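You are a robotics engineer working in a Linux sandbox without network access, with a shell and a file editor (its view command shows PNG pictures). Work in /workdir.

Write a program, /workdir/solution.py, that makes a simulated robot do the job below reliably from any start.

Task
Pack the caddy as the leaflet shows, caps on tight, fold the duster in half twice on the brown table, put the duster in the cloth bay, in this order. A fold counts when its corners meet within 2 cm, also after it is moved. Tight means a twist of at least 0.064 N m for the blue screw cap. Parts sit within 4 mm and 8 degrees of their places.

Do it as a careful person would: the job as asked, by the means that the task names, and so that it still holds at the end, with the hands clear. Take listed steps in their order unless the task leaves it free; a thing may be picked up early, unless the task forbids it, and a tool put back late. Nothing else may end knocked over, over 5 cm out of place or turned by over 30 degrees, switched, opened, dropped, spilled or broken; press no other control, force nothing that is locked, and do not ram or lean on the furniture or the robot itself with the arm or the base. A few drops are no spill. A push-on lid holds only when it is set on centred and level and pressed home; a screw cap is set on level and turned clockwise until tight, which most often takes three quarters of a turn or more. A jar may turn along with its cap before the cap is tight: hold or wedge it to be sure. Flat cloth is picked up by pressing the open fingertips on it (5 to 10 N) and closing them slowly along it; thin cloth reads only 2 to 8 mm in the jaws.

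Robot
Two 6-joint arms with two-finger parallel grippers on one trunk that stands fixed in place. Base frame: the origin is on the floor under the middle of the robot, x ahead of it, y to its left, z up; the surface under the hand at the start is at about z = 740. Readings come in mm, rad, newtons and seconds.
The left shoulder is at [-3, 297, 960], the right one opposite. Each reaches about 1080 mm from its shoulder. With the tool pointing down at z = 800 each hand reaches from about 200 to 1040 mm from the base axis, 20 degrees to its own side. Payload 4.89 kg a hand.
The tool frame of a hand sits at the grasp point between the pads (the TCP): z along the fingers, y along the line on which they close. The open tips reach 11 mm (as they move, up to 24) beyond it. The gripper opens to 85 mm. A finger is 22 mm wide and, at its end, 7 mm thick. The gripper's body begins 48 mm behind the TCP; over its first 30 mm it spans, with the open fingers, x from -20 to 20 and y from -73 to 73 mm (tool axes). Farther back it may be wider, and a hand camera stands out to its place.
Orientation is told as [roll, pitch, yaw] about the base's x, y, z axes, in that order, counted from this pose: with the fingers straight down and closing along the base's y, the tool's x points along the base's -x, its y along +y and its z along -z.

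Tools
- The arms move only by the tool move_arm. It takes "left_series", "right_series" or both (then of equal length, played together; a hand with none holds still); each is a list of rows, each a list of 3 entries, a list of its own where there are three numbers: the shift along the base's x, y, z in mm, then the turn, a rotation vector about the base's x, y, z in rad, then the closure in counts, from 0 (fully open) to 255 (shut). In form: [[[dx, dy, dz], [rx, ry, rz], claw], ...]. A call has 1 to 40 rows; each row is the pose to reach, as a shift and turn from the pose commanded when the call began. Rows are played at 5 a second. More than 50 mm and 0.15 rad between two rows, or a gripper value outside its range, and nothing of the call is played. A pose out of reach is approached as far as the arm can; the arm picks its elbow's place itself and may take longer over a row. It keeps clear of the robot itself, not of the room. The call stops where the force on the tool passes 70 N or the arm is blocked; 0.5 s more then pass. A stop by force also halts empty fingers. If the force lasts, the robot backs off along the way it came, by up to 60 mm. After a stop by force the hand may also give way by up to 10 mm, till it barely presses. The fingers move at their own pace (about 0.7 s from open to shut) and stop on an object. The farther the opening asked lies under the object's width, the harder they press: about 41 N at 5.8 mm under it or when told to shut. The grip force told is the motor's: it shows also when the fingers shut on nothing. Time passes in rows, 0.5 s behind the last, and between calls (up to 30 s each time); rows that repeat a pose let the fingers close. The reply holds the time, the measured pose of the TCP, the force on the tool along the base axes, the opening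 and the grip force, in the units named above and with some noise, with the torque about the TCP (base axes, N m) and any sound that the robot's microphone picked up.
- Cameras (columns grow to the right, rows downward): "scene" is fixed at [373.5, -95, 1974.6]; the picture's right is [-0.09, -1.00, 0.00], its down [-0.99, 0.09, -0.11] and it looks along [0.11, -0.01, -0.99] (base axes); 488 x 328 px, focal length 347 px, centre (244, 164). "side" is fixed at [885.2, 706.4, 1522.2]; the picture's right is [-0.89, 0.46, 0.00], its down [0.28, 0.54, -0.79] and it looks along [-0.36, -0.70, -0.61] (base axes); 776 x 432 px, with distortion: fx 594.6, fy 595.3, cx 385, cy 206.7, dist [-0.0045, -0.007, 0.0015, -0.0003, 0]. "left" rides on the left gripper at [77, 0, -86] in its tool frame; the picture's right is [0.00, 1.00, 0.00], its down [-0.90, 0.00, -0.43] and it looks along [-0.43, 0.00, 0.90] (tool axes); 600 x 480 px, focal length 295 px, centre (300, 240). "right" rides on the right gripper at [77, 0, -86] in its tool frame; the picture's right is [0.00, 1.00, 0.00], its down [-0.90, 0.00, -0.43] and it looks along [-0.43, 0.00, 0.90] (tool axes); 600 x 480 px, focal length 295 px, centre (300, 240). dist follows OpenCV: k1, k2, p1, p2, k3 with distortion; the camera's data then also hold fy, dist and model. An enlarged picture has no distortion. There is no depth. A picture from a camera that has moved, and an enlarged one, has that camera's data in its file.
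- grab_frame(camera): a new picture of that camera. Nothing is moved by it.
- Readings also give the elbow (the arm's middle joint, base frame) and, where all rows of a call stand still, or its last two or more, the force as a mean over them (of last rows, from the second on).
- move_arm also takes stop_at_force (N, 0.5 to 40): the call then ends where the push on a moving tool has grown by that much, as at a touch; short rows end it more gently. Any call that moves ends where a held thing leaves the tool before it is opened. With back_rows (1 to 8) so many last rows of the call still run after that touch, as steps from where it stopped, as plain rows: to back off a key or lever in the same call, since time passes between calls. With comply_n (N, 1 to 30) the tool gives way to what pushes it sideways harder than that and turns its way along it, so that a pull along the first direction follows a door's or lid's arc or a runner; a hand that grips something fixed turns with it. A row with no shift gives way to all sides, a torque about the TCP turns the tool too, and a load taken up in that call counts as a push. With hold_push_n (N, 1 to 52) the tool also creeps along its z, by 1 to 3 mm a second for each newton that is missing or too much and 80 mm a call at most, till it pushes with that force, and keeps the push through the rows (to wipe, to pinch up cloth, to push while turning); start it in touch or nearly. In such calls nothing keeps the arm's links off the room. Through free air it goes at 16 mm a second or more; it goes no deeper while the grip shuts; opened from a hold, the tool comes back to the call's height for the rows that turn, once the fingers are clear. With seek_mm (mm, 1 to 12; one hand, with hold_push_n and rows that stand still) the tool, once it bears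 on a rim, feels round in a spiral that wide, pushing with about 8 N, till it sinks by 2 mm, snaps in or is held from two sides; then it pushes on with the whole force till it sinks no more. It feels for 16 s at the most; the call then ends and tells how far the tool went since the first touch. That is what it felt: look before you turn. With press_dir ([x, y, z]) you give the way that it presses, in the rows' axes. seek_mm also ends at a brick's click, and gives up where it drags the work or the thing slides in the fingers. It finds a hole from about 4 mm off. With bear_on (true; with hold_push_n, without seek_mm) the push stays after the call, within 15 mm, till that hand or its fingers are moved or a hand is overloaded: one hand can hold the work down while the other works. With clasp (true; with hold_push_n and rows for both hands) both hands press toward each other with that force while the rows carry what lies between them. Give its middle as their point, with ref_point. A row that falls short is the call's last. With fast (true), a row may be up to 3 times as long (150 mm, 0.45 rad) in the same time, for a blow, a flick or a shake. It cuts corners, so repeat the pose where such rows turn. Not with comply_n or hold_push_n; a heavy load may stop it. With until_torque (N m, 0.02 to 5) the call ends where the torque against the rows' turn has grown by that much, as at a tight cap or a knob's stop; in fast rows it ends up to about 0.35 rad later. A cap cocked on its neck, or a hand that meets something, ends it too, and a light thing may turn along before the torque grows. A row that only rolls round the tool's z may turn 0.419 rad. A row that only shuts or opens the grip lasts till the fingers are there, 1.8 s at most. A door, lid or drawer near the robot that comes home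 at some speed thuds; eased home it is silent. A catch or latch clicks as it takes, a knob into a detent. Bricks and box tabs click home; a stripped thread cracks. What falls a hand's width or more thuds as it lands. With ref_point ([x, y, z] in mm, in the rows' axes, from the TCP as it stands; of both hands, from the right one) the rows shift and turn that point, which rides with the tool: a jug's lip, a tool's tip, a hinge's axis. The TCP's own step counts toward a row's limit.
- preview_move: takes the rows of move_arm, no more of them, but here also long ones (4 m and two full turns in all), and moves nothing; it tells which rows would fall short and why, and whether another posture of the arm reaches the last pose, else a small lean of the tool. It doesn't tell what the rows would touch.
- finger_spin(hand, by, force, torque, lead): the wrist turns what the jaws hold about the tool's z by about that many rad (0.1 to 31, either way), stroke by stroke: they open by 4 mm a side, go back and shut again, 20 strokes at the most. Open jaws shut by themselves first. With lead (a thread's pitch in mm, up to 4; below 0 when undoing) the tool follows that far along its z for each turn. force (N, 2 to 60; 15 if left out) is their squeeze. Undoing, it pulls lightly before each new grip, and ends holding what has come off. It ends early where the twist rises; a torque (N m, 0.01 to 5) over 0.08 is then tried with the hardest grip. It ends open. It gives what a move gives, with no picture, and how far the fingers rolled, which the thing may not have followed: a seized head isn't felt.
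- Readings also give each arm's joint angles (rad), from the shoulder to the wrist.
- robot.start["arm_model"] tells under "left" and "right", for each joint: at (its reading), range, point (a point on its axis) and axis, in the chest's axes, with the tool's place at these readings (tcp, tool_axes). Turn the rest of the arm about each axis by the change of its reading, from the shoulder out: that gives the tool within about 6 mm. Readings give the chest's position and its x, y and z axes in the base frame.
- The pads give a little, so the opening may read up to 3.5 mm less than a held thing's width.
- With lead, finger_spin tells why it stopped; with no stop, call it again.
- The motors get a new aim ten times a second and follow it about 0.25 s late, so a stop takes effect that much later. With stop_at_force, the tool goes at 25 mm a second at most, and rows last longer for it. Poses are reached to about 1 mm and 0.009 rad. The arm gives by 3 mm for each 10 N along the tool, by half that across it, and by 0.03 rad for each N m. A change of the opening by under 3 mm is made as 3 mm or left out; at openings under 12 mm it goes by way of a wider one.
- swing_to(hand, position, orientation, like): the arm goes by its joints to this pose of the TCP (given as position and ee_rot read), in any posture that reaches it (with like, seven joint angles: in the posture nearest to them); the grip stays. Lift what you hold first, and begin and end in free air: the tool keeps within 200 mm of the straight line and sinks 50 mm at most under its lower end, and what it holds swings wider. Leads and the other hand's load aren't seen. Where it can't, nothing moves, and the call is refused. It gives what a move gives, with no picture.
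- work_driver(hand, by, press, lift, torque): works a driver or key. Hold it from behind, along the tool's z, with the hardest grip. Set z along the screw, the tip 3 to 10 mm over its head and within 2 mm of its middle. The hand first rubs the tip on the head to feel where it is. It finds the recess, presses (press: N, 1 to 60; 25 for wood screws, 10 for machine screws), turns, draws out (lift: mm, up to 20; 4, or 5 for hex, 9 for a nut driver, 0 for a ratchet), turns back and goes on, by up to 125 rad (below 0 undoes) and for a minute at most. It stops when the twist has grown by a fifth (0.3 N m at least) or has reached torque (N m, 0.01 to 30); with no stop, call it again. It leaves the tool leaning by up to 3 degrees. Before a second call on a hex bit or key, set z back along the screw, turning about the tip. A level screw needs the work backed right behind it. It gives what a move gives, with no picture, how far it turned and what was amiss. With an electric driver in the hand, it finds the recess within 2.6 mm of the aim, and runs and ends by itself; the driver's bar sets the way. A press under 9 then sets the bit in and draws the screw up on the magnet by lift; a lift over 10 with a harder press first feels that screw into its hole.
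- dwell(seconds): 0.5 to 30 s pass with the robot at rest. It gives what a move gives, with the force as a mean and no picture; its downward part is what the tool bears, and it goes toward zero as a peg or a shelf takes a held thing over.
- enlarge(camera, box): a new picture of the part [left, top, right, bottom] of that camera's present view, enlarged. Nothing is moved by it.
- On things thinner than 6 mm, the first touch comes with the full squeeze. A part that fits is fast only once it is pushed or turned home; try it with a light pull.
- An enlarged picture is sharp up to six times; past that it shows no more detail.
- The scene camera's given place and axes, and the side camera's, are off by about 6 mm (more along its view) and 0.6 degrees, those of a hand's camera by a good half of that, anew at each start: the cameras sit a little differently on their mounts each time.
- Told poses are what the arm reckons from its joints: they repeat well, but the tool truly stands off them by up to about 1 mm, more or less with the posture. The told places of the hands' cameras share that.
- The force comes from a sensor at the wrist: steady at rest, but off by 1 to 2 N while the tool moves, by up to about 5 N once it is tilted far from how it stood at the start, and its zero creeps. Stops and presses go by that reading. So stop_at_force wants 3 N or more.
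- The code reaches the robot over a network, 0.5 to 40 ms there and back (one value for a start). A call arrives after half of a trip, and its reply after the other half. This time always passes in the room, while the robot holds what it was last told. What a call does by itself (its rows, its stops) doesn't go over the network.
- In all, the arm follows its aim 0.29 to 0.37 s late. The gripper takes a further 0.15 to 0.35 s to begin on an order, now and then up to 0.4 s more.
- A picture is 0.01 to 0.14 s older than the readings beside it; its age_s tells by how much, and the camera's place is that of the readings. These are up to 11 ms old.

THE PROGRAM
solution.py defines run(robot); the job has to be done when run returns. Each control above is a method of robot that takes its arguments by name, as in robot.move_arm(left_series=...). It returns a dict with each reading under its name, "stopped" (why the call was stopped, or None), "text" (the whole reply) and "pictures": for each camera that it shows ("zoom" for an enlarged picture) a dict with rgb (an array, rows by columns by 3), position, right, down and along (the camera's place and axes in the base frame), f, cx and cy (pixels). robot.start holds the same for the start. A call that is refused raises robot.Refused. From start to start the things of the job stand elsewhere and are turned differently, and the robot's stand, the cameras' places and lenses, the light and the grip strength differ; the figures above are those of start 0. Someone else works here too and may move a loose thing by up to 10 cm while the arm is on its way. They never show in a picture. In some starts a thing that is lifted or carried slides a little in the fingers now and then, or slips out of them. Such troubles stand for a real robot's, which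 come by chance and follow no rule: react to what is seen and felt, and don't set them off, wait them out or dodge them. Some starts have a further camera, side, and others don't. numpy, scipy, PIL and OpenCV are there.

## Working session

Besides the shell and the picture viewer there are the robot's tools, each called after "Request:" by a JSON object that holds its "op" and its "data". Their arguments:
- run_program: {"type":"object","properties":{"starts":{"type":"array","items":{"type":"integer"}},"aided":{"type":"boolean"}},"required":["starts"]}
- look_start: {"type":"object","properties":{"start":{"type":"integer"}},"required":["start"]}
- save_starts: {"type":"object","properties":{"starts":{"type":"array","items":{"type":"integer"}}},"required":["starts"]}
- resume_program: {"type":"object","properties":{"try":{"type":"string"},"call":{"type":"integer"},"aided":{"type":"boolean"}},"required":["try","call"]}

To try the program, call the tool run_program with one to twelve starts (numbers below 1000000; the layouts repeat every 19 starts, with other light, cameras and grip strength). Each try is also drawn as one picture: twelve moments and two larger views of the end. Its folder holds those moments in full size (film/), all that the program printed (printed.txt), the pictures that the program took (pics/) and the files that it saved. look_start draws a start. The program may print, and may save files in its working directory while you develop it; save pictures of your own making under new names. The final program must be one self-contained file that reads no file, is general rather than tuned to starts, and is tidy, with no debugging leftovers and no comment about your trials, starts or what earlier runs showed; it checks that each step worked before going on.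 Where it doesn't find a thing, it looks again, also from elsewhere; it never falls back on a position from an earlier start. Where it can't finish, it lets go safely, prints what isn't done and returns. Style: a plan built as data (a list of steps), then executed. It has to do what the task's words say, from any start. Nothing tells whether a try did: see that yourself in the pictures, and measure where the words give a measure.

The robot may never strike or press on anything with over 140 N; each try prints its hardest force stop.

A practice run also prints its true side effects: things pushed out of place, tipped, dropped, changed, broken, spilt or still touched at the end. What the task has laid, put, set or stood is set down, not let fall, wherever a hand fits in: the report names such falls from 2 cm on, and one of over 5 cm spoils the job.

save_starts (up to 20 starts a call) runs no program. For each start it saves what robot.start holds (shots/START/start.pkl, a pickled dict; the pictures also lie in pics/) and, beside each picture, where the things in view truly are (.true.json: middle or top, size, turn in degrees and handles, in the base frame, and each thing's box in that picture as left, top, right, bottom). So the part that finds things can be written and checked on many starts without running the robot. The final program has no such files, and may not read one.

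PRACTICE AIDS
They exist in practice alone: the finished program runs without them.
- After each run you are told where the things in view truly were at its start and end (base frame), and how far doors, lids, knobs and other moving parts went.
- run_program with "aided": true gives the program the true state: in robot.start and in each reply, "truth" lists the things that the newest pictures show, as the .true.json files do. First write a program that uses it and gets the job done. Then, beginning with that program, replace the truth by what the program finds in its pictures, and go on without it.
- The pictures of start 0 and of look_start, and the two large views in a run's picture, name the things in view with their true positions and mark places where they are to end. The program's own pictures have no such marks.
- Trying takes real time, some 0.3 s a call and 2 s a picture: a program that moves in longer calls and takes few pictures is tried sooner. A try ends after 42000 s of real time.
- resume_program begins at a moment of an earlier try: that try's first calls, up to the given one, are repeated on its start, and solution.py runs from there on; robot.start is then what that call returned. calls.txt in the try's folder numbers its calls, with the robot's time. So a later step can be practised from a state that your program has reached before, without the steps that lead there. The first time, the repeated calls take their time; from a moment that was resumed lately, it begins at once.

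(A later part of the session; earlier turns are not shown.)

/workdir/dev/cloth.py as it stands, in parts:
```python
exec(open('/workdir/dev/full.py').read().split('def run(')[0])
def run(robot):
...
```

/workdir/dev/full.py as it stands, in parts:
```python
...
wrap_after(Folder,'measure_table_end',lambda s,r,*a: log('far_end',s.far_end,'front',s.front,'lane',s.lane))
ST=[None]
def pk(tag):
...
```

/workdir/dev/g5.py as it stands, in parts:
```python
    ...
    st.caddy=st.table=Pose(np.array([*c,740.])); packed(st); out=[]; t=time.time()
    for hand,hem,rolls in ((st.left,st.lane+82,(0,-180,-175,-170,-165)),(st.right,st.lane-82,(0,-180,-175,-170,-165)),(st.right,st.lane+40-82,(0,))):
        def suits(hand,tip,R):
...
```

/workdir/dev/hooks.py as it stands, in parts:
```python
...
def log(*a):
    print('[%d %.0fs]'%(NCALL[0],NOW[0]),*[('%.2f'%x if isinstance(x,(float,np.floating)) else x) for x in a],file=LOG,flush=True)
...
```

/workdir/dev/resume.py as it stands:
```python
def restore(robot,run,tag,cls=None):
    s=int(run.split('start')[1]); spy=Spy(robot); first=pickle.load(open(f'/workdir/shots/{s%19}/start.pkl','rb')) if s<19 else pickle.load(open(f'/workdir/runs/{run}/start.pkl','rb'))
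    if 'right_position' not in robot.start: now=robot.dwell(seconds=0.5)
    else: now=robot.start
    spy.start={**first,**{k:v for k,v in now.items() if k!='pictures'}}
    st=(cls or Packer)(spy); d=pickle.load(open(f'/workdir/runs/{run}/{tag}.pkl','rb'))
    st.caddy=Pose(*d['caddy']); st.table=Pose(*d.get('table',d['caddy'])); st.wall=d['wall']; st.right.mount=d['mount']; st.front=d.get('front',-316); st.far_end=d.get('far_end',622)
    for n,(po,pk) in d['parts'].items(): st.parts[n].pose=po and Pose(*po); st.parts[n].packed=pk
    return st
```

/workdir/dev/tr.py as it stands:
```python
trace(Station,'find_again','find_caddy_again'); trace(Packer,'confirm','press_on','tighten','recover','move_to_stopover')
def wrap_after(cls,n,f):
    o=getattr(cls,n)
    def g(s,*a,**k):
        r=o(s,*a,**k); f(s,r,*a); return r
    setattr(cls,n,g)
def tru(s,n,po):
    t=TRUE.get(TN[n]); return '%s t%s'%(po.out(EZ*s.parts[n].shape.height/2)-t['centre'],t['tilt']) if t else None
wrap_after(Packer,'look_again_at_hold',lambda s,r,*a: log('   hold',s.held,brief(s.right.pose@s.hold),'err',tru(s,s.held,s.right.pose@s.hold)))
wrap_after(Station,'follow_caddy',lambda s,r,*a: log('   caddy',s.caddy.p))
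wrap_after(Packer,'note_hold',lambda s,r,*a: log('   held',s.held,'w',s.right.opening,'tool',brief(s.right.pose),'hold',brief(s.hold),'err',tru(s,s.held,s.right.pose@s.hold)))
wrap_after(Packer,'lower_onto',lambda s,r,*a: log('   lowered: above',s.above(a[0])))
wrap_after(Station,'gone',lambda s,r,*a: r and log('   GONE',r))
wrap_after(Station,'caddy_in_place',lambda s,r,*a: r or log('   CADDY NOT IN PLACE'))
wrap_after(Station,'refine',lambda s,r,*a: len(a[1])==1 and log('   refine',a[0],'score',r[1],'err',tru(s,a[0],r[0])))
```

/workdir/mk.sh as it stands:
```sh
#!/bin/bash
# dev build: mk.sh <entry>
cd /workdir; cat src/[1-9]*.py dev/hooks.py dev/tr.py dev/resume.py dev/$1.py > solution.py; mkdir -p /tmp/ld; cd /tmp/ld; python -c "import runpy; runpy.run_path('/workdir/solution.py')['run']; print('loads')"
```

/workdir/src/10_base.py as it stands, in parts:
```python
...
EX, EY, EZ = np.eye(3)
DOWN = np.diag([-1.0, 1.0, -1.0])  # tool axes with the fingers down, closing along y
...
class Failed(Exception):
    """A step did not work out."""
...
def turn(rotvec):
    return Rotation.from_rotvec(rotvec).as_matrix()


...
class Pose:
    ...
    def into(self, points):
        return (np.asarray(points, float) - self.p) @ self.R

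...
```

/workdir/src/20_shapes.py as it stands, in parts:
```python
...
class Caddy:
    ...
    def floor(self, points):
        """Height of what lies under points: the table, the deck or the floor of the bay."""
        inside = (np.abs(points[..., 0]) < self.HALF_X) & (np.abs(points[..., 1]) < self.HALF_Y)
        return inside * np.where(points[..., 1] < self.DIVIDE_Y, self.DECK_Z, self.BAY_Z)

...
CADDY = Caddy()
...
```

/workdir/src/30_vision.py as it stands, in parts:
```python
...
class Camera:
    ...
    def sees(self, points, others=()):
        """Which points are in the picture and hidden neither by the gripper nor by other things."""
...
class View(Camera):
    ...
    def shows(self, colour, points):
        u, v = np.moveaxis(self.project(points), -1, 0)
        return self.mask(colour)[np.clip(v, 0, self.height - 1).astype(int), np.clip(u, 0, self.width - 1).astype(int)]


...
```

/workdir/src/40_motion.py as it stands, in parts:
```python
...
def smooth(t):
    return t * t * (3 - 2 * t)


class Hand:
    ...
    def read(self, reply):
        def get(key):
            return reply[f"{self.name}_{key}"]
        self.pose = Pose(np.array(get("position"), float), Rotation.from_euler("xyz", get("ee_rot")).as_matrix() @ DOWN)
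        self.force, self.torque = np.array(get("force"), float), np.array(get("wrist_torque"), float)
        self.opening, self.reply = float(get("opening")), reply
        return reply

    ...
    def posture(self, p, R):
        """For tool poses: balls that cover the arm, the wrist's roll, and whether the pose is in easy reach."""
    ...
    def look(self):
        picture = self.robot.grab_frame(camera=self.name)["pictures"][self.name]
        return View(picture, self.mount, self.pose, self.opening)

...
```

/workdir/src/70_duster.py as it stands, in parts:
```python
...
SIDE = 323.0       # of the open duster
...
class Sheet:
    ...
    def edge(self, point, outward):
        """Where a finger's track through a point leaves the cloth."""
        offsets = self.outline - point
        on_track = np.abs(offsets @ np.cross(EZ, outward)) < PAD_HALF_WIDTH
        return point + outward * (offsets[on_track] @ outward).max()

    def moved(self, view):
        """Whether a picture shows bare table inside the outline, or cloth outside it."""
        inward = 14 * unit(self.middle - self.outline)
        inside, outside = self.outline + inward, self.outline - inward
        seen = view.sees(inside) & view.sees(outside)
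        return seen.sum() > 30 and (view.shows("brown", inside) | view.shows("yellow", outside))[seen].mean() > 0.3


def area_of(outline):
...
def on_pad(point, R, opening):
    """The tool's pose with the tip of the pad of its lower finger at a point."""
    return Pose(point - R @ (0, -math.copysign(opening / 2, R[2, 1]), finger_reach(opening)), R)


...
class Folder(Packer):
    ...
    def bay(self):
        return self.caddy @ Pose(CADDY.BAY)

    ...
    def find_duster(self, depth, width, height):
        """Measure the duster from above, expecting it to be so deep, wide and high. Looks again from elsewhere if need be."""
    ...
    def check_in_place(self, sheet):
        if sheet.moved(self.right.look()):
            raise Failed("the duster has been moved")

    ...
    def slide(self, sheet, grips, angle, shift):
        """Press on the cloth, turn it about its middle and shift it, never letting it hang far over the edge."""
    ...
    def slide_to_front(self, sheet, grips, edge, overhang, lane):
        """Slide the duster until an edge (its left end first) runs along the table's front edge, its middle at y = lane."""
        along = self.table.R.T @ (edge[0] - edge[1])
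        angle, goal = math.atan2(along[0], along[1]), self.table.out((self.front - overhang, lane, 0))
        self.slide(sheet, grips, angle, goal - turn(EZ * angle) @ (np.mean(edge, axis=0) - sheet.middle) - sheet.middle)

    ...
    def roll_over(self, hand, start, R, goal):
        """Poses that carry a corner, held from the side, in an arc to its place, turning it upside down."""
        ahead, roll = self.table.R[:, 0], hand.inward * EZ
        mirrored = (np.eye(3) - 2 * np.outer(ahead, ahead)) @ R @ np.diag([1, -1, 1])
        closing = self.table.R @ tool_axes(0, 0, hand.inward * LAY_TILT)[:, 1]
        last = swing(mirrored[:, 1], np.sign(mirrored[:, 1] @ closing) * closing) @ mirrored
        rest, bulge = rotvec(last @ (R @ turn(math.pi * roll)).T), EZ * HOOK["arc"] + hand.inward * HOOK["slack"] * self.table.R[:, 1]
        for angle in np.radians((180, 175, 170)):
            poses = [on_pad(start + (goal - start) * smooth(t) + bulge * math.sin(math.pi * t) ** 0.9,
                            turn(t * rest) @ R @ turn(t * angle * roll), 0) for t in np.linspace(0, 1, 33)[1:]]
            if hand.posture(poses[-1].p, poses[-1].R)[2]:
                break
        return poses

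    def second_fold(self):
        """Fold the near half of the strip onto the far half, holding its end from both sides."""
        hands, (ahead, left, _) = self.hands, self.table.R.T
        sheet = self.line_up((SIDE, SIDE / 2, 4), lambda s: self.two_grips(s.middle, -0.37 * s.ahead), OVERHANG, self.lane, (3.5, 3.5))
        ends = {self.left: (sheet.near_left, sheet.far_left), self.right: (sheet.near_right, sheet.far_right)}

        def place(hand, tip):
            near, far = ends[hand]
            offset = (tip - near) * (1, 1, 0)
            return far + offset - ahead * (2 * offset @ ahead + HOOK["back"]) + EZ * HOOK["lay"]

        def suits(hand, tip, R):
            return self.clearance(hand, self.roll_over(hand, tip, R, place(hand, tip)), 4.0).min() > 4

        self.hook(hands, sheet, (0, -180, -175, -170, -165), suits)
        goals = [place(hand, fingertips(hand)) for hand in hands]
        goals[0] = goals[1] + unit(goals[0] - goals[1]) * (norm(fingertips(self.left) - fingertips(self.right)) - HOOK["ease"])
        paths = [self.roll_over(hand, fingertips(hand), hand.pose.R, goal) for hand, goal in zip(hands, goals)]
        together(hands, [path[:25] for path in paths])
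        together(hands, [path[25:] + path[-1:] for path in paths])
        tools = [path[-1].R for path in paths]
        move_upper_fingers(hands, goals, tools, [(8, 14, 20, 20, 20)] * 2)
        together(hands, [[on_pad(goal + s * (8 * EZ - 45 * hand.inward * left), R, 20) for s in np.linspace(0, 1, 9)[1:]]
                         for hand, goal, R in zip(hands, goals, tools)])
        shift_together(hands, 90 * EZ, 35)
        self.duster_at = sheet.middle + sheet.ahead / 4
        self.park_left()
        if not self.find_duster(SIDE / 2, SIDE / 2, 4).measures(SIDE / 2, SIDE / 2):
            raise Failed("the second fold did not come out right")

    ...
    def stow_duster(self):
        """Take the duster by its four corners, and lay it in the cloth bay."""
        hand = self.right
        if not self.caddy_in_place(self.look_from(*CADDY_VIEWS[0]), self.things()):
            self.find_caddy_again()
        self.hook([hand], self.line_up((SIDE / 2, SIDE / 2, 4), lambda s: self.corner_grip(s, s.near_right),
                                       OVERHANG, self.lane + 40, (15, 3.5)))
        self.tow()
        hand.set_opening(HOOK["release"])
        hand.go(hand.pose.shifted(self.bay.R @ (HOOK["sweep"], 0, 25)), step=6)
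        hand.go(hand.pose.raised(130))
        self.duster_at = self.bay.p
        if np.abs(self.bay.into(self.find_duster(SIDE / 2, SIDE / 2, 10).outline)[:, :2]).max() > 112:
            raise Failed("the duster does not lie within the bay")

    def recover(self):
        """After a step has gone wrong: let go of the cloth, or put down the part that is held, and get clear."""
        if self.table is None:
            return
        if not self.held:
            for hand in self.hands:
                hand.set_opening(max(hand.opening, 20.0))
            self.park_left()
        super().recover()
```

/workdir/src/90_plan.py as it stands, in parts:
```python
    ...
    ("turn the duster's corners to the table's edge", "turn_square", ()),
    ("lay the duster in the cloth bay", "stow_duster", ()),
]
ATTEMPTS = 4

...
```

```bash
cd /workdir && python - <<'E'
import re
p='src/70_duster.py'; s=open(p).read()
s=s.replace('''        for angle in np.radians((180, 175, 170)):
            poses = [on_pad(start + (goal - start) * smooth(t) + bulge * math.sin(math.pi * t) ** 0.9,
                            turn(t * rest) @ R @ turn(t * angle * roll), 0) for t in np.linspace(0, 1, 33)[1:]]
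            if hand.posture(poses[-1].p, poses[-1].R)[2]:
                break
        return poses
''','''        return [on_pad(start + (goal - start) * smooth(t) + bulge * math.sin(math.pi * t) ** 0.9,
                       turn(t * rest) @ R @ turn(t * roll), 0) for t in np.linspace(0, 1, 33)[1:]]
''')
s=s.replace("ahead, roll = self.table.R[:, 0], hand.inward * EZ","ahead, roll = self.table.R[:, 0], hand.inward * math.pi * EZ").replace("(R @ turn(math.pi * roll)).T","(R @ turn(roll)).T")
s=s.replace("(0, -180, -175, -170, -165)","(-180, 0, -170, -160)")
s=s.replace('''        seen = view.sees(inside) & view.sees(outside)
        return seen.sum() > 30 and (view.shows("brown", inside) | view.shows("yellow", outside))[seen].mean() > 0.3
''','''        seen = view.sees(inside) & view.sees(outside)
        wrong = view.shows("brown", inside) | view.shows("yellow", outside) & view.shows("yellow", outside + 25 * EZ)
        return wrong[seen].sum() / max(seen.sum(), 100)
''').replace('"""Whether a picture shows bare table inside the outline, or cloth outside it."""','"""The share of the outline at which a picture shows bare table inside it, or cloth outside it."""').replace("def moved(self, view)","def misfit(self, view)").replace("if sheet.moved(self.right.look()):","if sheet.misfit(self.right.look()) > 0.3:")
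s=s.replace('''        along = self.table.R.T @ (edge[0] - edge[1])
''','''        if CADDY.floor(self.caddy.into(sheet.middle)) > 0:
            raise Failed("the duster lies on the caddy")
        along = self.table.R.T @ (edge[0] - edge[1])
''')
s=s.replace('''        self.duster_at = self.bay.p
        if np.abs(self.bay.into(self.find_duster(SIDE / 2, SIDE / 2, 10).outline)[:, :2]).max() > 112:
            raise Failed("the duster does not lie within the bay")
''','''        self.duster_at = self.bay.p

    def settle_duster(self):
        """Slide the duster to the middle of the bay, if it reaches onto the rim."""
        for _ in range(3):
            sheet = self.find_duster(SIDE / 2, SIDE / 2, 10)
            outline = self.bay.into(sheet.outline) * (1, 1, 0)
            if np.abs(outline).max() < 104:
                return
            if CADDY.floor(self.caddy.into(sheet.middle)) == 0:
                break
            shift = self.bay.R @ (outline.min(axis=0) + outline.max(axis=0)) / -2
            self.slide(sheet, [(self.right, sheet.middle + 14 * EZ, self.bay.R @ DOWN)], 0.0, shift)
        raise Failed("the duster does not lie within the bay")
''')
open(p,'w').write(s)
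p='src/90_plan.py'; s=open(p).read()
s=s.replace('''"stow_duster", ()),
''','''"stow_duster", ()),
    ("see that the duster lies within the bay", "settle_duster", ()),
''')
open(p,'w').write(s)
p='dev/full.py'; s=open(p).read()
s=s.replace("ST=[None]","wrap_after(Sheet,'misfit',lambda s,r,*a: log('misfit',float(r)))\nST=[None]",1)
open(p,'w').write(s)
E
sed -i 's/(0,-180,-175,-170,-165)/(-180,0,-170,-160)/g' dev/g5.py; python dev/g5.py | cut -c1-170; sed -n 93,193p src/20_shapes.py
```

```text
(709, -360) | 360.0 | z[ 0.13 -0.75 -0.64] x0.98,-0.00 out13 r2.64>0.09 s0.10 2.37 | z[ 0.13  0.75 -0.64] x0.98,-0.00 out13 r-2.64>-0.09 s0.10 2.37 | z[ 0.13  0.75 -0.64]
(659, -360) | 360.0 | z[ 0.11 -0.63 -0.77] x0.98,-0.00 out13 r2.54>0.07 s0.09 2.35 | z[ 0.11  0.63 -0.77] x0.98,-0.00 out13 r-2.54>-0.07 s0.09 2.35 | z[ 0.11  0.63 -0.77]
(609, -360) | 360.0 | z[ 0.   -0.5  -0.87] x1.00,-0.00 out13 r2.62>-0.08 s0.10 2.46 | z[ 0.    0.5  -0.87] x1.00,-0.00 out13 r-2.62>0.08 s0.10 2.46 | z[ 0.    0.5  -0.87]
(759, -410) | 410.0 | z[ 0.13 -0.75 -0.64] x0.98,-0.00 out13 r2.66>0.10 s0.10 2.37 | z[ 0.13  0.75 -0.64] x0.98,-0.00 out13 r-2.66>-0.10 s0.10 2.37 | z[ 0.13  0.75 -0.64]
(759, -360) | 360.0 | z[ 0.13 -0.75 -0.64] x0.98,-0.00 out13 r2.66>0.10 s0.10 2.37 | z[ 0.13  0.75 -0.64] x0.98,-0.00 out13 r-2.66>-0.10 s0.10 2.37 | z[ 0.13  0.75 -0.64]
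(659, -410) | 410.0 | z[ 0.11 -0.63 -0.77] x0.98,-0.00 out13 r2.54>0.07 s0.09 2.35 | z[ 0.11  0.63 -0.77] x0.98,-0.00 out13 r-2.54>-0.07 s0.09 2.35 | z[ 0.11  0.63 -0.77]
(609, -460) | 460.0 | z[ 0.   -0.5  -0.87] x1.00,-0.00 out13 r2.62>-0.08 s0.10 2.46 | z[ 0.    0.5  -0.87] x1.00,-0.00 out13 r-2.62>0.08 s0.10 2.46 | z[ 0.    0.5  -0.87]
(759, -510) | 470.0 | z[ 0.13 -0.75 -0.64] x0.98,-0.00 out13 r2.51>0.01 s0.10 2.37 | z[ 0.13  0.75 -0.64] x0.95,-0.13 out13 r-2.66>-0.18 s0.09 2.24 | z[ 0.13  0.75 -0.64]
(609, -410) | 410.0 | z[ 0.   -0.5  -0.87] x1.00,-0.00 out13 r2.62>-0.08 s0.10 2.46 | z[ 0.    0.5  -0.87] x1.00,-0.00 out13 r-2.62>0.08 s0.10 2.46 | z[ 0.    0.5  -0.87]
(709, -460) | 460.0 | z[ 0.13 -0.75 -0.64] x0.98,-0.00 out13 r2.64>0.09 s0.10 2.37 | z[ 0.13  0.75 -0.64] x0.98,-0.00 out13 r-2.64>-0.09 s0.10 2.37 | z[ 0.13  0.75 -0.64]
class Caddy:
    """The caddy in its own frame: origin on the table under its middle, y toward the cloth bay."""
    HALF_X, HALF_Y, DIVIDE_Y = 105.0, 180.0, -26.0
    BAY_Z, DECK_Z, RIM_Z, SOCKET_Z = 6.0, 24.0, 34.0, 52.0
    WALL = 4.0
    BAY = np.array([0.0, 77.0, BAY_Z])
    #         name: (x, y, radius, height of the mouth, height of the floor)
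    SEATS = {
        "far right": (68.0, -140.0, 16.6, DECK_Z, 6.0),
        "middle right": (0.0, -140.0, 25.6, DECK_Z, 6.0),
        "middle left": (0.0, -68.0, 19.6, DECK_Z, 6.0),
        "near right": (-68.0, -140.0, 23.1, DECK_Z, 6.0),
        "near left": (-68.0, -68.0, 19.6, DECK_Z, 6.0),
        "right socket": (70.0, -92.0, 7.5, SOCKET_Z, 6.0),
        "left socket": (70.0, -48.0, 7.5, SOCKET_Z, 6.0),
    }
    SOCKET_RADIUS = 11.5
    BARE_DECK = np.array([-34.0, -46.0, DECK_Z])  # a spot between the pockets
    TOP = np.array([(x, y, 24.0) for x in np.linspace(-97, 97, 11) for y in np.linspace(-172, 172, 17)])

    def contour(self, eye):
        x, y, d = self.HALF_X, self.HALF_Y, self.DIVIDE_Y
        curves = [circle(np.array([sx, sy, mouth]), r, int(2 * r + 12)) for sx, sy, r, mouth, _ in self.SEATS.values()]
        curves.append(line((-x, -y, self.DECK_Z), (x, -y, self.DECK_Z), 36))
        curves += [line((s, -y, self.DECK_Z), (s, d - 12, self.DECK_Z), 24) for s in (-x, x)]
        points, tangents = stack(curves)
        keep = ~self.hides(points + EZ, eye, 0.5) | (points[:, 2] > self.RIM_Z)
        return points[keep], tangents[keep]

    def hides(self, points, eye, margin):
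        ray = unit(eye - points)
        probe = points[:, None] + ray[:, None] * np.arange(1.0, 70.0, 2.0)[:, None]
        return (self.distance(probe) < margin).any(axis=1)

    def floor(self, points):
        """Height of what lies under points: the table, the deck or the floor of the bay."""
        inside = (np.abs(points[..., 0]) < self.HALF_X) & (np.abs(points[..., 1]) < self.HALF_Y)
        return inside * np.where(points[..., 1] < self.DIVIDE_Y, self.DECK_Z, self.BAY_Z)

    def distance(self, points):
        x, y, d, t = self.HALF_X, self.HALF_Y, self.DIVIDE_Y, self.WALL
        boxes = [((-x, -y, 0), (x, d, self.DECK_Z)), ((-x, d, 0), (x, y, self.BAY_Z)),
                 ((-x, d, 0), (x, d + t, self.RIM_Z)), ((-x, y - t, 0), (x, y, self.RIM_Z)),
                 ((-x, d, 0), (t - x, y, self.RIM_Z)), ((x - t, d, 0), (x, y, self.RIM_Z))]
        nearest = np.min([box_distance(points, *box) for box in boxes], axis=0)
        for sx, sy, _, mouth, _ in self.SEATS.values():
            if mouth > self.DECK_Z:
                side = np.hypot(points[..., 0] - sx, points[..., 1] - sy) - self.SOCKET_RADIUS
                nearest = np.minimum(nearest, np.maximum(side, points[..., 2] - mouth))
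        return nearest


CADDY = Caddy()


@dataclass
class Part:
    """A loose part: its shape, how it is gripped, and where it is now (pose of its foot, if known)."""
    shape: Lathe
    grip_at: float        # height on the part at which the pads bear
    toe: float            # the fingers stay this far above its foot
    squeeze: float        # the jaws are told to close this far under its width
    give: float = 2.0     # the opening may read this far under its width
    stands: bool = True   # how it waits on the table: standing or lying
    pose: Pose = None
    packed: bool = False  # it stands in the caddy, or sits on something that does

    @property
    def width(self):
        return 2 * float(self.shape.radius_at(self.grip_at))


def make_parts():
    """The parts in the order in which they are searched for: tall ones first, as they hide others."""
    def brush(handle, bristles, spread):
        return Lathe((0, 5.8, handle, 0), (1.7, 7, handle, 0), (92, 7, "grey", 1), (114, 7, bristles, 1),
                     (140, spread, None, 0))

    can = Lathe((0, 20.5, "red", 0), (2.5, 22.5, "red", 0), (82, 22.5, None, 1), (84, 21.5, "grey", 0),
                (84, 19.6, "grey", 0), (88, 19.2, "grey", 1), (94, 12.8, "grey", 0), (98, 5, None, 0), (106, 5, "grey", 1))
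    blower = Lathe((0, 18.3, "orange", 0), (1, 19, "orange", 0), (20, 19, "orange", 0), (33, 24.8, "orange", 0),
                   (45.5, 27, "orange", 0), (58, 25, "orange", 0), (70, 17, "orange", 0), (78.5, 6.5, None, 0),
                   (78.5, 4.5, None, 1), (112, 1.8, None, 0))
    tube = Lathe((0, 15.3, "green", 0), (0.7, 16, "green", 0), (66, 16, None, 1), (66, 13.8, "green", 0),
                 (74, 13.8, None, 1), (74, 12, None, 0), (77, 12, "grey", 0))
    jar = Lathe((0, 23.7, "amber", 0), (1.3, 25, "amber", 0), (36.5, 25.1, None, 1), (48, 25, "slate", 1))
    bottle = Lathe((0, 18, "pale", 0), (1, 19, "pale", 0), (60, 19, "grey", 1), (64, 18.7, "grey", 0), (71, 14.7, "grey", 0),
                   (75.5, 7.3, "grey", 0), (82, 7.3, "grey", 0), (85, 3, None, 0), (89.5, 3, None, 0))
    return {
        "spray can": Part(can, 64, 30, 8),
        "dust blower": Part(blower, 46, 26, 12, give=13),
        "swab tube": Part(tube, 48, 26, 8),
        "polish jar": Part(jar, 37, 22, 8),
        "dropper bottle": Part(bottle, 46, 26, 8, give=5),
        "red cap": Part(Lathe((0, 22, "red", 0), (28.5, 22, "red", 0), (31, 21, "red", 1)), 18, 4, 8, give=6),
        "green cap": Part(Lathe((0, 17, "green", 0), (14, 17, "green", 0), (16, 16.2, "green", 1)), 10, 2.5, 8),
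        "blue brush": Part(brush("blue", None, 10.5), 68, 52, 8, stands=False),
        "black brush": Part(brush("black", "black", 7.7), 68, 52, 8, stands=False),
        "blue cap": Part(Lathe((0, 12.2, "blue", 0), (17.5, 12.3, "blue", 0), (21, 11, "blue", 1)), 12, 3, 8),
    }
```

```bash
cd /workdir && ./mk.sh full
```

```text
loads
```

Request:
{"op": "run_program", "data": {"starts": [20,21,22,23,24,26,27,29,31,35,36,38], "aided": true}}

```text
start 20: the program ran to its end; ended at 867 s after 362 calls; force stops 0; side effects: none; picture: runs/049_start20/film.png
truly, at the start (base frame, mm): dropper bottle middle [515.0, -220.0, 785.0], turned 104.0 degrees; red spray can middle [499.0, -285.0, 793.0], turned -97.0 degrees; dust blower middle [504.0, -374.0, 796.0], turned -99.0 degrees; polish jar middle [503.0, -467.0, 764.0], turned -89.0 degrees; swab tube middle [515.0, -548.0, 778.0], turned -178.0 degrees; soft dusting brush middle [380.0, -454.0, 759.0], turned 5.0 degrees; stiff flux brush middle [416.0, -451.0, 759.0], turned 5.0 degrees; blue screw cap middle [461.0, -177.0, 750.0], turned -1.0 degrees; red snap cap middle [403.0, -265.0, 755.0], turned -92.0 degrees; green push cap middle [402.0, -334.0, 748.0], turned 150.0 degrees; duster middle [589.0, 70.0, 741.0], its own corners [[439.0, 253.0, 742.0], [410.0, -69.0, 741.0], [731.0, -105.0, 741.0], [760.0, 217.0, 741.0]], 100% lying open; brown table top [694.0, -170.0, 740.0], turned -90.0 degrees; cloth bay top [659.0, -283.0, 746.0], turned -90.0 degrees; brush rest middle [398.0, -438.0, 749.0], turned -85.0 degrees; label middle [602.0, 375.0, 815.0], turned -90.0 degrees; teal caddy middle [659.0, -360.0, 766.0], turned -90.0 degrees
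truly, at the end (base frame, mm): dropper bottle middle [592.0, -428.0, 791.0], turned 8.0 degrees; red spray can middle [592.0, -500.0, 799.0], turned -96.0 degrees; dust blower middle [660.0, -428.0, 802.0], turned -88.0 degrees; polish jar middle [659.0, -500.0, 770.0], turned -89.0 degrees; swab tube middle [727.0, -500.0, 784.0], turned -179.0 degrees; soft dusting brush middle [730.0, -409.0, 816.0], turned -60.0 degrees; stiff flux brush middle [730.0, -453.0, 816.0], turned -31.0 degrees; blue screw cap middle [592.0, -428.0, 831.0], turned -96.0 degrees; red snap cap middle [592.0, -500.0, 844.0], turned -91.0 degrees; green push cap middle [727.0, -500.0, 820.0], turned 147.0 degrees; duster middle [666.0, -278.0, 751.0], its own corners [[742.0, -361.0, 748.0], [743.0, -345.0, 747.0], [742.0, -353.0, 747.0], [746.0, -357.0, 748.0]], 27% lying open; brown table top [694.0, -170.0, 740.0], turned -90.0 degrees; cloth bay top [659.0, -283.0, 746.0], turned -90.0 degrees; cleaning kit leaflet middle [889.0, -353.0, 873.0], turned -90.0 degrees; teal caddy middle [659.0, -360.0, 766.0], turned -90.0 degrees; mailer right front ear middle [417.0, 589.0, 741.0], turned to -0.0 degrees (shut 90.0, open 0.0)
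truly, parts that move: mailer right front ear turns from 90 (shut) to 0 (open) degrees: -0 at the start, -0 to -0 on the way, -0 at the end; mailer right inner wall turns from 90 (shut) to 0 (open) degrees: 0 at the start, 0 to 0 on the way, 0 at the end; mailer right wall top turns from 90 (shut) to 0 (open) degrees: 0 at the start, 0 to 0 on the way, 0 at the end

start 21: the program ran to its end; ended at 980 s after 381 calls; force stops 4, the hardest at 78 N; side effects: none; picture: runs/049_start21/film.png
truly, at the start (base frame, mm): dropper bottle middle [447.0, -169.0, 785.0], turned -148.0 degrees; red spray can middle [425.0, -260.0, 793.0], turned -79.0 degrees; dust blower middle [445.0, -377.0, 796.0], turned -66.0 degrees; polish jar middle [442.0, -506.0, 764.0], turned -73.0 degrees; swab tube middle [500.0, -574.0, 778.0], turned 102.0 degrees; soft dusting brush middle [337.0, -445.0, 759.0], turned 5.0 degrees; stiff flux brush middle [373.0, -442.0, 759.0], turned 5.0 degrees; blue screw cap middle [382.0, -158.0, 750.0], turned 176.0 degrees; red snap cap middle [341.0, -270.0, 755.0], turned -101.0 degrees; green push cap middle [371.0, -337.0, 748.0], turned -84.0 degrees; duster middle [538.0, 67.0, 741.0], its own corners [[350.0, 212.0, 742.0], [394.0, -109.0, 741.0], [715.0, -72.0, 741.0], [671.0, 249.0, 741.0]], 100% lying open; brown table top [644.0, -170.0, 740.0], turned -90.0 degrees; cloth bay top [609.0, -283.0, 746.0], turned -90.0 degrees; brush rest middle [355.0, -428.0, 749.0], turned -85.0 degrees; teal caddy middle [609.0, -360.0, 766.0], turned -90.0 degrees; cleaning kit leaflet middle [859.0, -245.0, 873.0], turned -87.0 degrees
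truly, at the end (base frame, mm): dropper bottle middle [541.0, -427.0, 791.0], turned -158.0 degrees; red spray can middle [540.0, -500.0, 799.0], turned -79.0 degrees; dust blower middle [610.0, -428.0, 802.0], turned -66.0 degrees; polish jar middle [609.0, -500.0, 770.0], turned -73.0 degrees; swab tube middle [676.0, -500.0, 784.0], turned 103.0 degrees; soft dusting brush middle [679.0, -408.0, 816.0], turned -176.0 degrees; stiff flux brush middle [679.0, -452.0, 816.0], turned -5.0 degrees; blue screw cap middle [541.0, -427.0, 831.0], turned 166.0 degrees; red snap cap middle [540.0, -500.0, 844.0], turned -102.0 degrees; green push cap middle [676.0, -500.0, 820.0], turned -85.0 degrees; duster middle [438.0, 5.0, 742.0], its own corners [[274.0, -81.0, 739.0], [597.0, -64.0, 741.0], [599.0, -65.0, 752.0], [282.0, -78.0, 754.0]], 53% lying open; brown table top [644.0, -170.0, 740.0], turned -90.0 degrees; cloth bay top [609.0, -283.0, 746.0], turned -90.0 degrees; teal caddy middle [609.0, -360.0, 766.0], turned -90.0 degrees; label middle [552.0, 375.0, 815.0], turned -90.0 degrees; mailer right inner wall middle [456.0, 511.0, 741.0], turned to 0.0 degrees (shut 90.0, open 0.0)
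truly, parts that move: mailer right inner wall turns from 90 (shut) to 0 (open) degrees: 0 at the start, 0 to 0 on the way, 0 at the end; mailer right wall top turns from 90 (shut) to 0 (open) degrees: 0 at the start, 0 to 0 on the way, 0 at the end
FAILED stand the blue brush in the left socket the blue brush slipped out of the jaws
FAILED fold the duster in half again the hands did not get there: stopped in row 15 (left hand): the force on the tool passed its limit at 72 N (the readings are from after the stop) (hand on the other arm); the commanded pose is now the measured one
FAILED fold the duster in half again the hands did not get there: stopped in row 15 (left hand): the force on the tool passed its limit at 74 N (the readings are from after the stop) (hand on the other arm); the commanded pose is now the measured one
FAILED fold the duster in half again the hands did not get there: stopped in row 15 (left hand): the force on the tool passed its limit at 78 N (the readings are from after the stop) (hand on the other arm); the commanded pose is now the measured one
FAILED fold the duster in half again the hands did not get there: stopped in row 15 (left hand): the force on the tool passed its limit at 77 N (the readings are from after the stop) (hand on the other arm); the commanded pose is now the measured one

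start 22: the program ran to its end; ended at 838 s after 332 calls; force stops 0; side effects: none; picture: runs/049_start22/film.png
truly, at the start (base frame, mm): dropper bottle middle [615.0, -258.0, 785.0], turned -92.0 degrees; red spray can middle [586.0, -331.0, 793.0], turned -90.0 degrees; dust blower middle [604.0, -444.0, 796.0], turned -102.0 degrees; polish jar middle [602.0, -536.0, 764.0], turned -87.0 degrees; swab tube middle [499.0, -617.0, 778.0], turned -28.0 degrees; soft dusting brush middle [486.0, -509.0, 759.0], turned 0.0 degrees; stiff flux brush middle [522.0, -509.0, 759.0], turned 0.0 degrees; blue screw cap middle [699.0, -194.0, 750.0], turned -167.0 degrees; red snap cap middle [510.0, -319.0, 755.0], turned 51.0 degrees; green push cap middle [527.0, -398.0, 748.0], turned 42.0 degrees; duster middle [707.0, -5.0, 741.0], its own corners [[530.0, 153.0, 742.0], [550.0, -170.0, 741.0], [873.0, -156.0, 741.0], [853.0, 166.0, 741.0]], 100% lying open; brown table top [794.0, -220.0, 740.0], turned -90.0 degrees; cloth bay top [759.0, -333.0, 746.0], turned -90.0 degrees; brush rest middle [505.0, -494.0, 749.0], turned -90.0 degrees; label middle [702.0, 325.0, 815.0], turned -90.0 degrees; label feeder middle [745.0, 325.0, 777.0], turned -90.0 degrees
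truly, at the end (base frame, mm): dropper bottle middle [692.0, -478.0, 791.0], turned -104.0 degrees; red spray can middle [692.0, -551.0, 799.0], turned -90.0 degrees; dust blower middle [759.0, -478.0, 802.0], turned -102.0 degrees; polish jar middle [759.0, -550.0, 770.0], turned -87.0 degrees; swab tube middle [828.0, -550.0, 784.0], turned -28.0 degrees; soft dusting brush middle [830.0, -459.0, 816.0], turned -86.0 degrees; stiff flux brush middle [829.0, -502.0, 816.0], turned -18.0 degrees; blue screw cap middle [692.0, -478.0, 831.0], turned -177.0 degrees; red snap cap middle [692.0, -551.0, 844.0], turned 51.0 degrees; green push cap middle [828.0, -550.0, 820.0], turned 42.0 degrees; duster middle [739.0, -313.0, 758.0], its own corners [[836.0, -395.0, 772.0], [701.0, -274.0, 750.0], [839.0, -389.0, 765.0], [838.0, -391.0, 767.0]], 26% lying open; brown table top [794.0, -220.0, 740.0], turned -90.0 degrees; cloth bay top [759.0, -333.0, 746.0], turned -90.0 degrees; cleaning kit leaflet middle [999.0, -317.0, 873.0], turned -90.0 degrees; teal caddy middle [759.0, -410.0, 766.0], turned -90.0 degrees; mailer right front ear middle [517.0, 539.0, 741.0], turned to -0.0 degrees (shut 90.0, open 0.0)
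truly, parts that move: mailer right front ear turns from 90 (shut) to 0 (open) degrees: -0 at the start, -0 to -0 on the way, -0 at the end; mailer right outer wall turns from 90 (shut) to 0 (open) degrees: -0 at the start, -0 to -0 on the way, -0 at the end; mailer right wall top turns from 90 (shut) to 0 (open) degrees: 0 at the start, 0 to 0 on the way, 0 at the end; mailer front wall turns from 90 (shut) to 0 (open) degrees: 0 at the start, 0 to 0 on the way, 0 at the end

start 23: the program ran to its end; ended at 808 s after 339 calls; force stops 0; side effects: none; picture: runs/049_start23/film.png
truly, at the start (base frame, mm): dropper bottle middle [474.0, -166.0, 785.0], turned 12.0 degrees; red spray can middle [602.0, -267.0, 793.0], turned -123.0 degrees; dust blower middle [589.0, -367.0, 796.0], turned -97.0 degrees; polish jar middle [593.0, -483.0, 764.0], turned -112.0 degrees; swab tube middle [577.0, -556.0, 778.0], turned -37.0 degrees; soft dusting brush middle [494.0, -460.0, 759.0], turned 0.0 degrees; stiff flux brush middle [530.0, -460.0, 759.0], turned 0.0 degrees; blue screw cap middle [538.0, -230.0, 750.0], turned 104.0 degrees; red snap cap middle [593.0, -157.0, 755.0], turned -96.0 degrees; green push cap middle [526.0, -328.0, 748.0], turned -92.0 degrees; duster middle [669.0, 82.0, 741.0], its own corners [[504.0, 251.0, 742.0], [503.0, -73.0, 741.0], [826.0, -80.0, 741.0], [827.0, 243.0, 741.0]], 100% lying open; brown table top [794.0, -170.0, 740.0], turned -90.0 degrees; cloth bay top [759.0, -283.0, 746.0], turned -90.0 degrees; brush rest middle [513.0, -445.0, 749.0], turned -90.0 degrees; label middle [702.0, 375.0, 815.0], turned -90.0 degrees; teal caddy middle [759.0, -360.0, 766.0], turned -90.0 degrees
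truly, at the end (base frame, mm): dropper bottle middle [690.0, -428.0, 791.0], turned -2.0 degrees; red spray can middle [690.0, -499.0, 799.0], turned -124.0 degrees; dust blower middle [758.0, -428.0, 802.0], turned -98.0 degrees; polish jar middle [759.0, -500.0, 770.0], turned -112.0 degrees; swab tube middle [826.0, -500.0, 784.0], turned -37.0 degrees; soft dusting brush middle [829.0, -409.0, 816.0], turned -85.0 degrees; stiff flux brush middle [829.0, -452.0, 816.0], turned 26.0 degrees; blue screw cap middle [690.0, -428.0, 831.0], turned 84.0 degrees; red snap cap middle [690.0, -499.0, 844.0], turned -96.0 degrees; green push cap middle [826.0, -500.0, 820.0], turned -92.0 degrees; duster middle [764.0, -278.0, 751.0], its own corners [[839.0, -359.0, 750.0], [839.0, -351.0, 747.0], [840.0, -357.0, 749.0], [841.0, -355.0, 750.0]], 26% lying open; brown table top [794.0, -170.0, 740.0], turned -90.0 degrees; cloth bay top [759.0, -283.0, 746.0], turned -90.0 degrees; cleaning kit leaflet middle [1008.0, -326.0, 873.0], turned -85.0 degrees; teal caddy middle [759.0, -360.0, 766.0], turned -90.0 degrees; mailer right front ear middle [517.0, 589.0, 741.0], turned to -0.0 degrees (shut 90.0, open 0.0)
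truly, parts that move: mailer right outer wall turns from 90 (shut) to 0 (open) degrees: -0 at the start, -0 to -0 on the way, -0 at the end; mailer right front ear turns from 90 (shut) to 0 (open) degrees: -0 at the start, -0 to -0 on the way, -0 at the end; mailer right inner wall turns from 90 (shut) to 0 (open) degrees: 0 at the start, 0 to 0 on the way, 0 at the end
FAILED stand the black brush in the right socket the black brush slipped out of the jaws

start 24: the program ran to its end; ended at 927 s after 362 calls; force stops 0; side effects: none; picture: runs/049_start24/film.png
truly, at the start (base frame, mm): dropper bottle middle [490.0, -253.0, 785.0], turned -91.0 degrees; red spray can middle [410.0, -316.0, 793.0], turned -112.0 degrees; dust blower middle [463.0, -393.0, 796.0], turned -94.0 degrees; polish jar middle [505.0, -500.0, 764.0], turned -76.0 degrees; swab tube middle [474.0, -586.0, 778.0], turned 179.0 degrees; soft dusting brush middle [390.0, -510.0, 759.0], turned -2.0 degrees; stiff flux brush middle [426.0, -512.0, 759.0], turned -2.0 degrees; blue screw cap middle [426.0, -248.0, 750.0], turned 37.0 degrees; red snap cap middle [378.0, -186.0, 755.0], turned -165.0 degrees; green push cap middle [385.0, -390.0, 748.0], turned -117.0 degrees; duster middle [568.0, 45.0, 741.0], its own corners [[392.0, 204.0, 742.0], [411.0, -119.0, 741.0], [733.0, -107.0, 741.0], [715.0, 215.0, 741.0]], 100% lying open; brown table top [694.0, -220.0, 740.0], turned -90.0 degrees; cloth bay top [659.0, -333.0, 746.0], turned -90.0 degrees; brush rest middle [410.0, -496.0, 749.0], turned -92.0 degrees; label middle [602.0, 325.0, 815.0], turned -90.0 degrees; label feeder middle [645.0, 325.0, 777.0], turned -90.0 degrees
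truly, at the end (base frame, mm): dropper bottle middle [591.0, -479.0, 791.0], turned -107.0 degrees; red spray can middle [591.0, -550.0, 799.0], turned -115.0 degrees; dust blower middle [659.0, -478.0, 802.0], turned -94.0 degrees; polish jar middle [659.0, -550.0, 770.0], turned -76.0 degrees; swab tube middle [727.0, -550.0, 784.0], turned 178.0 degrees; soft dusting brush middle [729.0, -458.0, 816.0], turned -132.0 degrees; stiff flux brush middle [729.0, -503.0, 816.0], turned -6.0 degrees; blue screw cap middle [591.0, -479.0, 831.0], turned 23.0 degrees; red snap cap middle [591.0, -550.0, 844.0], turned -165.0 degrees; green push cap middle [727.0, -550.0, 820.0], turned -117.0 degrees; duster middle [664.0, -329.0, 751.0], its own corners [[743.0, -404.0, 751.0], [742.0, -401.0, 747.0], [746.0, -402.0, 748.0], [745.0, -402.0, 750.0]], 27% lying open; brown table top [694.0, -220.0, 740.0], turned -90.0 degrees; cloth bay top [659.0, -333.0, 746.0], turned -90.0 degrees; cleaning kit leaflet middle [917.0, -297.0, 873.0], turned -91.0 degrees; teal caddy middle [659.0, -410.0, 766.0], turned -90.0 degrees; mailer right front ear middle [417.0, 539.0, 741.0], turned to -0.0 degrees (shut 90.0, open 0.0)
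truly, parts that move: mailer right front ear turns from 90 (shut) to 0 (open) degrees: -0 at the start, -0 to -0 on the way, -0 at the end; mailer right outer wall turns from 90 (shut) to 0 (open) degrees: -0 at the start, -0 to -0 on the way, -0 at the end; mailer right wall top turns from 90 (shut) to 0 (open) degrees: 0 at the start, 0 to 0 on the way, 0 at the end
FAILED stand the spray can in its pocket the spray can slipped out of the jaws

start 26: the program ran to its end; ended at 987 s after 370 calls; force stops 4, the hardest at 76 N; side effects: none; picture: runs/049_start26/film.png
truly, at the start (base frame, mm): dropper bottle middle [461.0, -157.0, 785.0], turned -103.0 degrees; red spray can middle [311.0, -93.0, 793.0], turned 116.0 degrees; dust blower middle [427.0, -336.0, 796.0], turned -159.0 degrees; polish jar middle [452.0, -419.0, 764.0], turned -75.0 degrees; swab tube middle [486.0, -579.0, 778.0], turned 178.0 degrees; soft dusting brush middle [340.0, -473.0, 759.0], turned -8.0 degrees; stiff flux brush middle [376.0, -478.0, 759.0], turned -8.0 degrees; blue screw cap middle [468.0, -216.0, 750.0], turned -124.0 degrees; red snap cap middle [345.0, -271.0, 755.0], turned 174.0 degrees; green push cap middle [337.0, -332.0, 748.0], turned 151.0 degrees; duster middle [533.0, 80.0, 741.0], its own corners [[368.0, 249.0, 742.0], [367.0, -74.0, 741.0], [690.0, -82.0, 741.0], [691.0, 241.0, 741.0]], 100% lying open; brown table top [644.0, -170.0, 740.0], turned -90.0 degrees; cloth bay top [609.0, -283.0, 746.0], turned -90.0 degrees; brush rest middle [361.0, -461.0, 749.0], turned -98.0 degrees; teal caddy middle [609.0, -360.0, 766.0], turned -90.0 degrees
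truly, at the end (base frame, mm): dropper bottle middle [542.0, -429.0, 791.0], turned -120.0 degrees; red spray can middle [541.0, -500.0, 799.0], turned 116.0 degrees; dust blower middle [609.0, -429.0, 802.0], turned -159.0 degrees; polish jar middle [609.0, -500.0, 770.0], turned -74.0 degrees; swab tube middle [677.0, -500.0, 784.0], turned 179.0 degrees; soft dusting brush middle [679.0, -409.0, 816.0], turned -53.0 degrees; stiff flux brush middle [680.0, -452.0, 816.0], turned -8.0 degrees; blue screw cap middle [542.0, -429.0, 831.0], turned -141.0 degrees; red snap cap middle [541.0, -500.0, 844.0], turned 174.0 degrees; green push cap middle [677.0, -500.0, 820.0], turned 153.0 degrees; duster middle [437.0, 3.0, 742.0], its own corners [[270.0, -76.0, 739.0], [593.0, -72.0, 741.0], [597.0, -71.0, 755.0], [281.0, -77.0, 754.0]], 53% lying open; brown table top [644.0, -170.0, 740.0], turned -90.0 degrees; cloth bay top [609.0, -283.0, 746.0], turned -90.0 degrees; teal caddy middle [609.0, -360.0, 766.0], turned -90.0 degrees; cleaning kit leaflet middle [830.0, -310.0, 873.0], turned -89.0 degrees; label middle [552.0, 375.0, 815.0], turned -90.0 degrees
truly, parts that move: mailer right inner wall turns from 90 (shut) to 0 (open) degrees: 0 at the start, 0 to 0 on the way, 0 at the end; mailer right wall top turns from 90 (shut) to 0 (open) degrees: 0 at the start, 0 to 0 on the way, 0 at the end
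FAILED fold the duster in half again the hands did not get there: stopped in row 15 (left hand): the force on the tool passed its limit at 72 N (the readings are from after the stop) (hand on the other arm); the commanded pose is now the measured one
FAILED fold the duster in half again the hands did not get there: stopped in row 15 (right hand): the force on the tool passed its limit at 73 N (the readings are from after the stop) (hand on the other arm); the commanded pose is now the measured one
FAILED fold the duster in half again the hands did not get there: stopped in row 15 (left hand): the force on the tool passed its limit at 73 N (the readings are from after the stop) (hand on the other arm); the commanded pose is now the measured one
FAILED fold the duster in half again the hands did not get there: stopped in row 15 (right hand): the force on the tool passed its limit at 76 N (the readings are from after the stop) (hand on the other arm); the commanded pose is now the measured one

start 27: the program ran to its end; ended at 939 s after 379 calls; force stops 0; side effects: kit can cap on the floor; picture: runs/049_start27/film.png
truly, at the start (base frame, mm): dropper bottle middle [544.0, -241.0, 785.0], turned -72.0 degrees; red spray can middle [598.0, -317.0, 793.0], turned -85.0 degrees; dust blower middle [602.0, -410.0, 796.0], turned -79.0 degrees; polish jar middle [599.0, -491.0, 764.0], turned -86.0 degrees; swab tube middle [632.0, -625.0, 778.0], turned -82.0 degrees; soft dusting brush middle [499.0, -513.0, 759.0], turned -7.0 degrees; stiff flux brush middle [535.0, -517.0, 759.0], turned -7.0 degrees; blue screw cap middle [460.0, -410.0, 750.0], turned 179.0 degrees; red snap cap middle [518.0, -316.0, 755.0], turned -173.0 degrees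; green push cap middle [515.0, -403.0, 748.0], turned -163.0 degrees; duster middle [718.0, -24.0, 741.0], its own corners [[538.0, 130.0, 742.0], [565.0, -192.0, 741.0], [887.0, -172.0, 741.0], [861.0, 150.0, 741.0]], 100% lying open; brown table top [794.0, -220.0, 740.0], turned -90.0 degrees; cloth bay top [759.0, -333.0, 746.0], turned -90.0 degrees; brush rest middle [519.0, -500.0, 749.0], turned -97.0 degrees; teal caddy middle [759.0, -410.0, 766.0], turned -90.0 degrees
truly, at the end (base frame, mm): dropper bottle middle [691.0, -479.0, 791.0], turned -86.0 degrees; red spray can middle [692.0, -550.0, 799.0], turned -85.0 degrees; dust blower middle [758.0, -478.0, 802.0], turned -69.0 degrees; polish jar middle [759.0, -550.0, 770.0], turned -76.0 degrees; swab tube middle [828.0, -550.0, 784.0], turned -81.0 degrees; soft dusting brush middle [829.0, -459.0, 816.0], turned -59.0 degrees; stiff flux brush middle [829.0, -503.0, 816.0], turned -15.0 degrees; blue screw cap middle [691.0, -479.0, 831.0], turned 162.0 degrees; red snap cap middle [-2275.0, -474.0, 22.0], turned -6.0 degrees; green push cap middle [828.0, -550.0, 820.0], turned -172.0 degrees; duster middle [759.0, -326.0, 751.0], its own corners [[840.0, -399.0, 751.0], [843.0, -390.0, 747.0], [841.0, -400.0, 748.0], [846.0, -390.0, 750.0]], 27% lying open; brown table top [794.0, -220.0, 740.0], turned -90.0 degrees; cloth bay top [759.0, -333.0, 746.0], turned -90.0 degrees; cleaning kit leaflet middle [1020.0, -330.0, 873.0], turned -93.0 degrees; teal caddy middle [759.0, -410.0, 766.0], turned -90.0 degrees; mailer right front ear middle [517.0, 539.0, 741.0], turned to -0.0 degrees (shut 90.0, open 0.0)
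truly, parts that move: mailer right front ear turns from 90 (shut) to 0 (open) degrees: -0 at the start, -0 to -0 on the way, -0 at the end; mailer front wall turns from 90 (shut) to 0 (open) degrees: 0 at the start, 0 to 0 on the way, 0 at the end; mailer right outer wall turns from 90 (shut) to 0 (open) degrees: -0 at the start, -0 to -0 on the way, -0 at the end
FAILED press the red cap on the spray can the red cap slipped out of the jaws
FAILED press the red cap on the spray can the red cap was not found
FAILED press the red cap on the spray can the red cap was not found
FAILED press the red cap on the spray can the red cap was not found

start 29: the program ran to its end; ended at 955 s after 360 calls; force stops 4, the hardest at 77 N; side effects: none; picture: runs/049_start29/film.png
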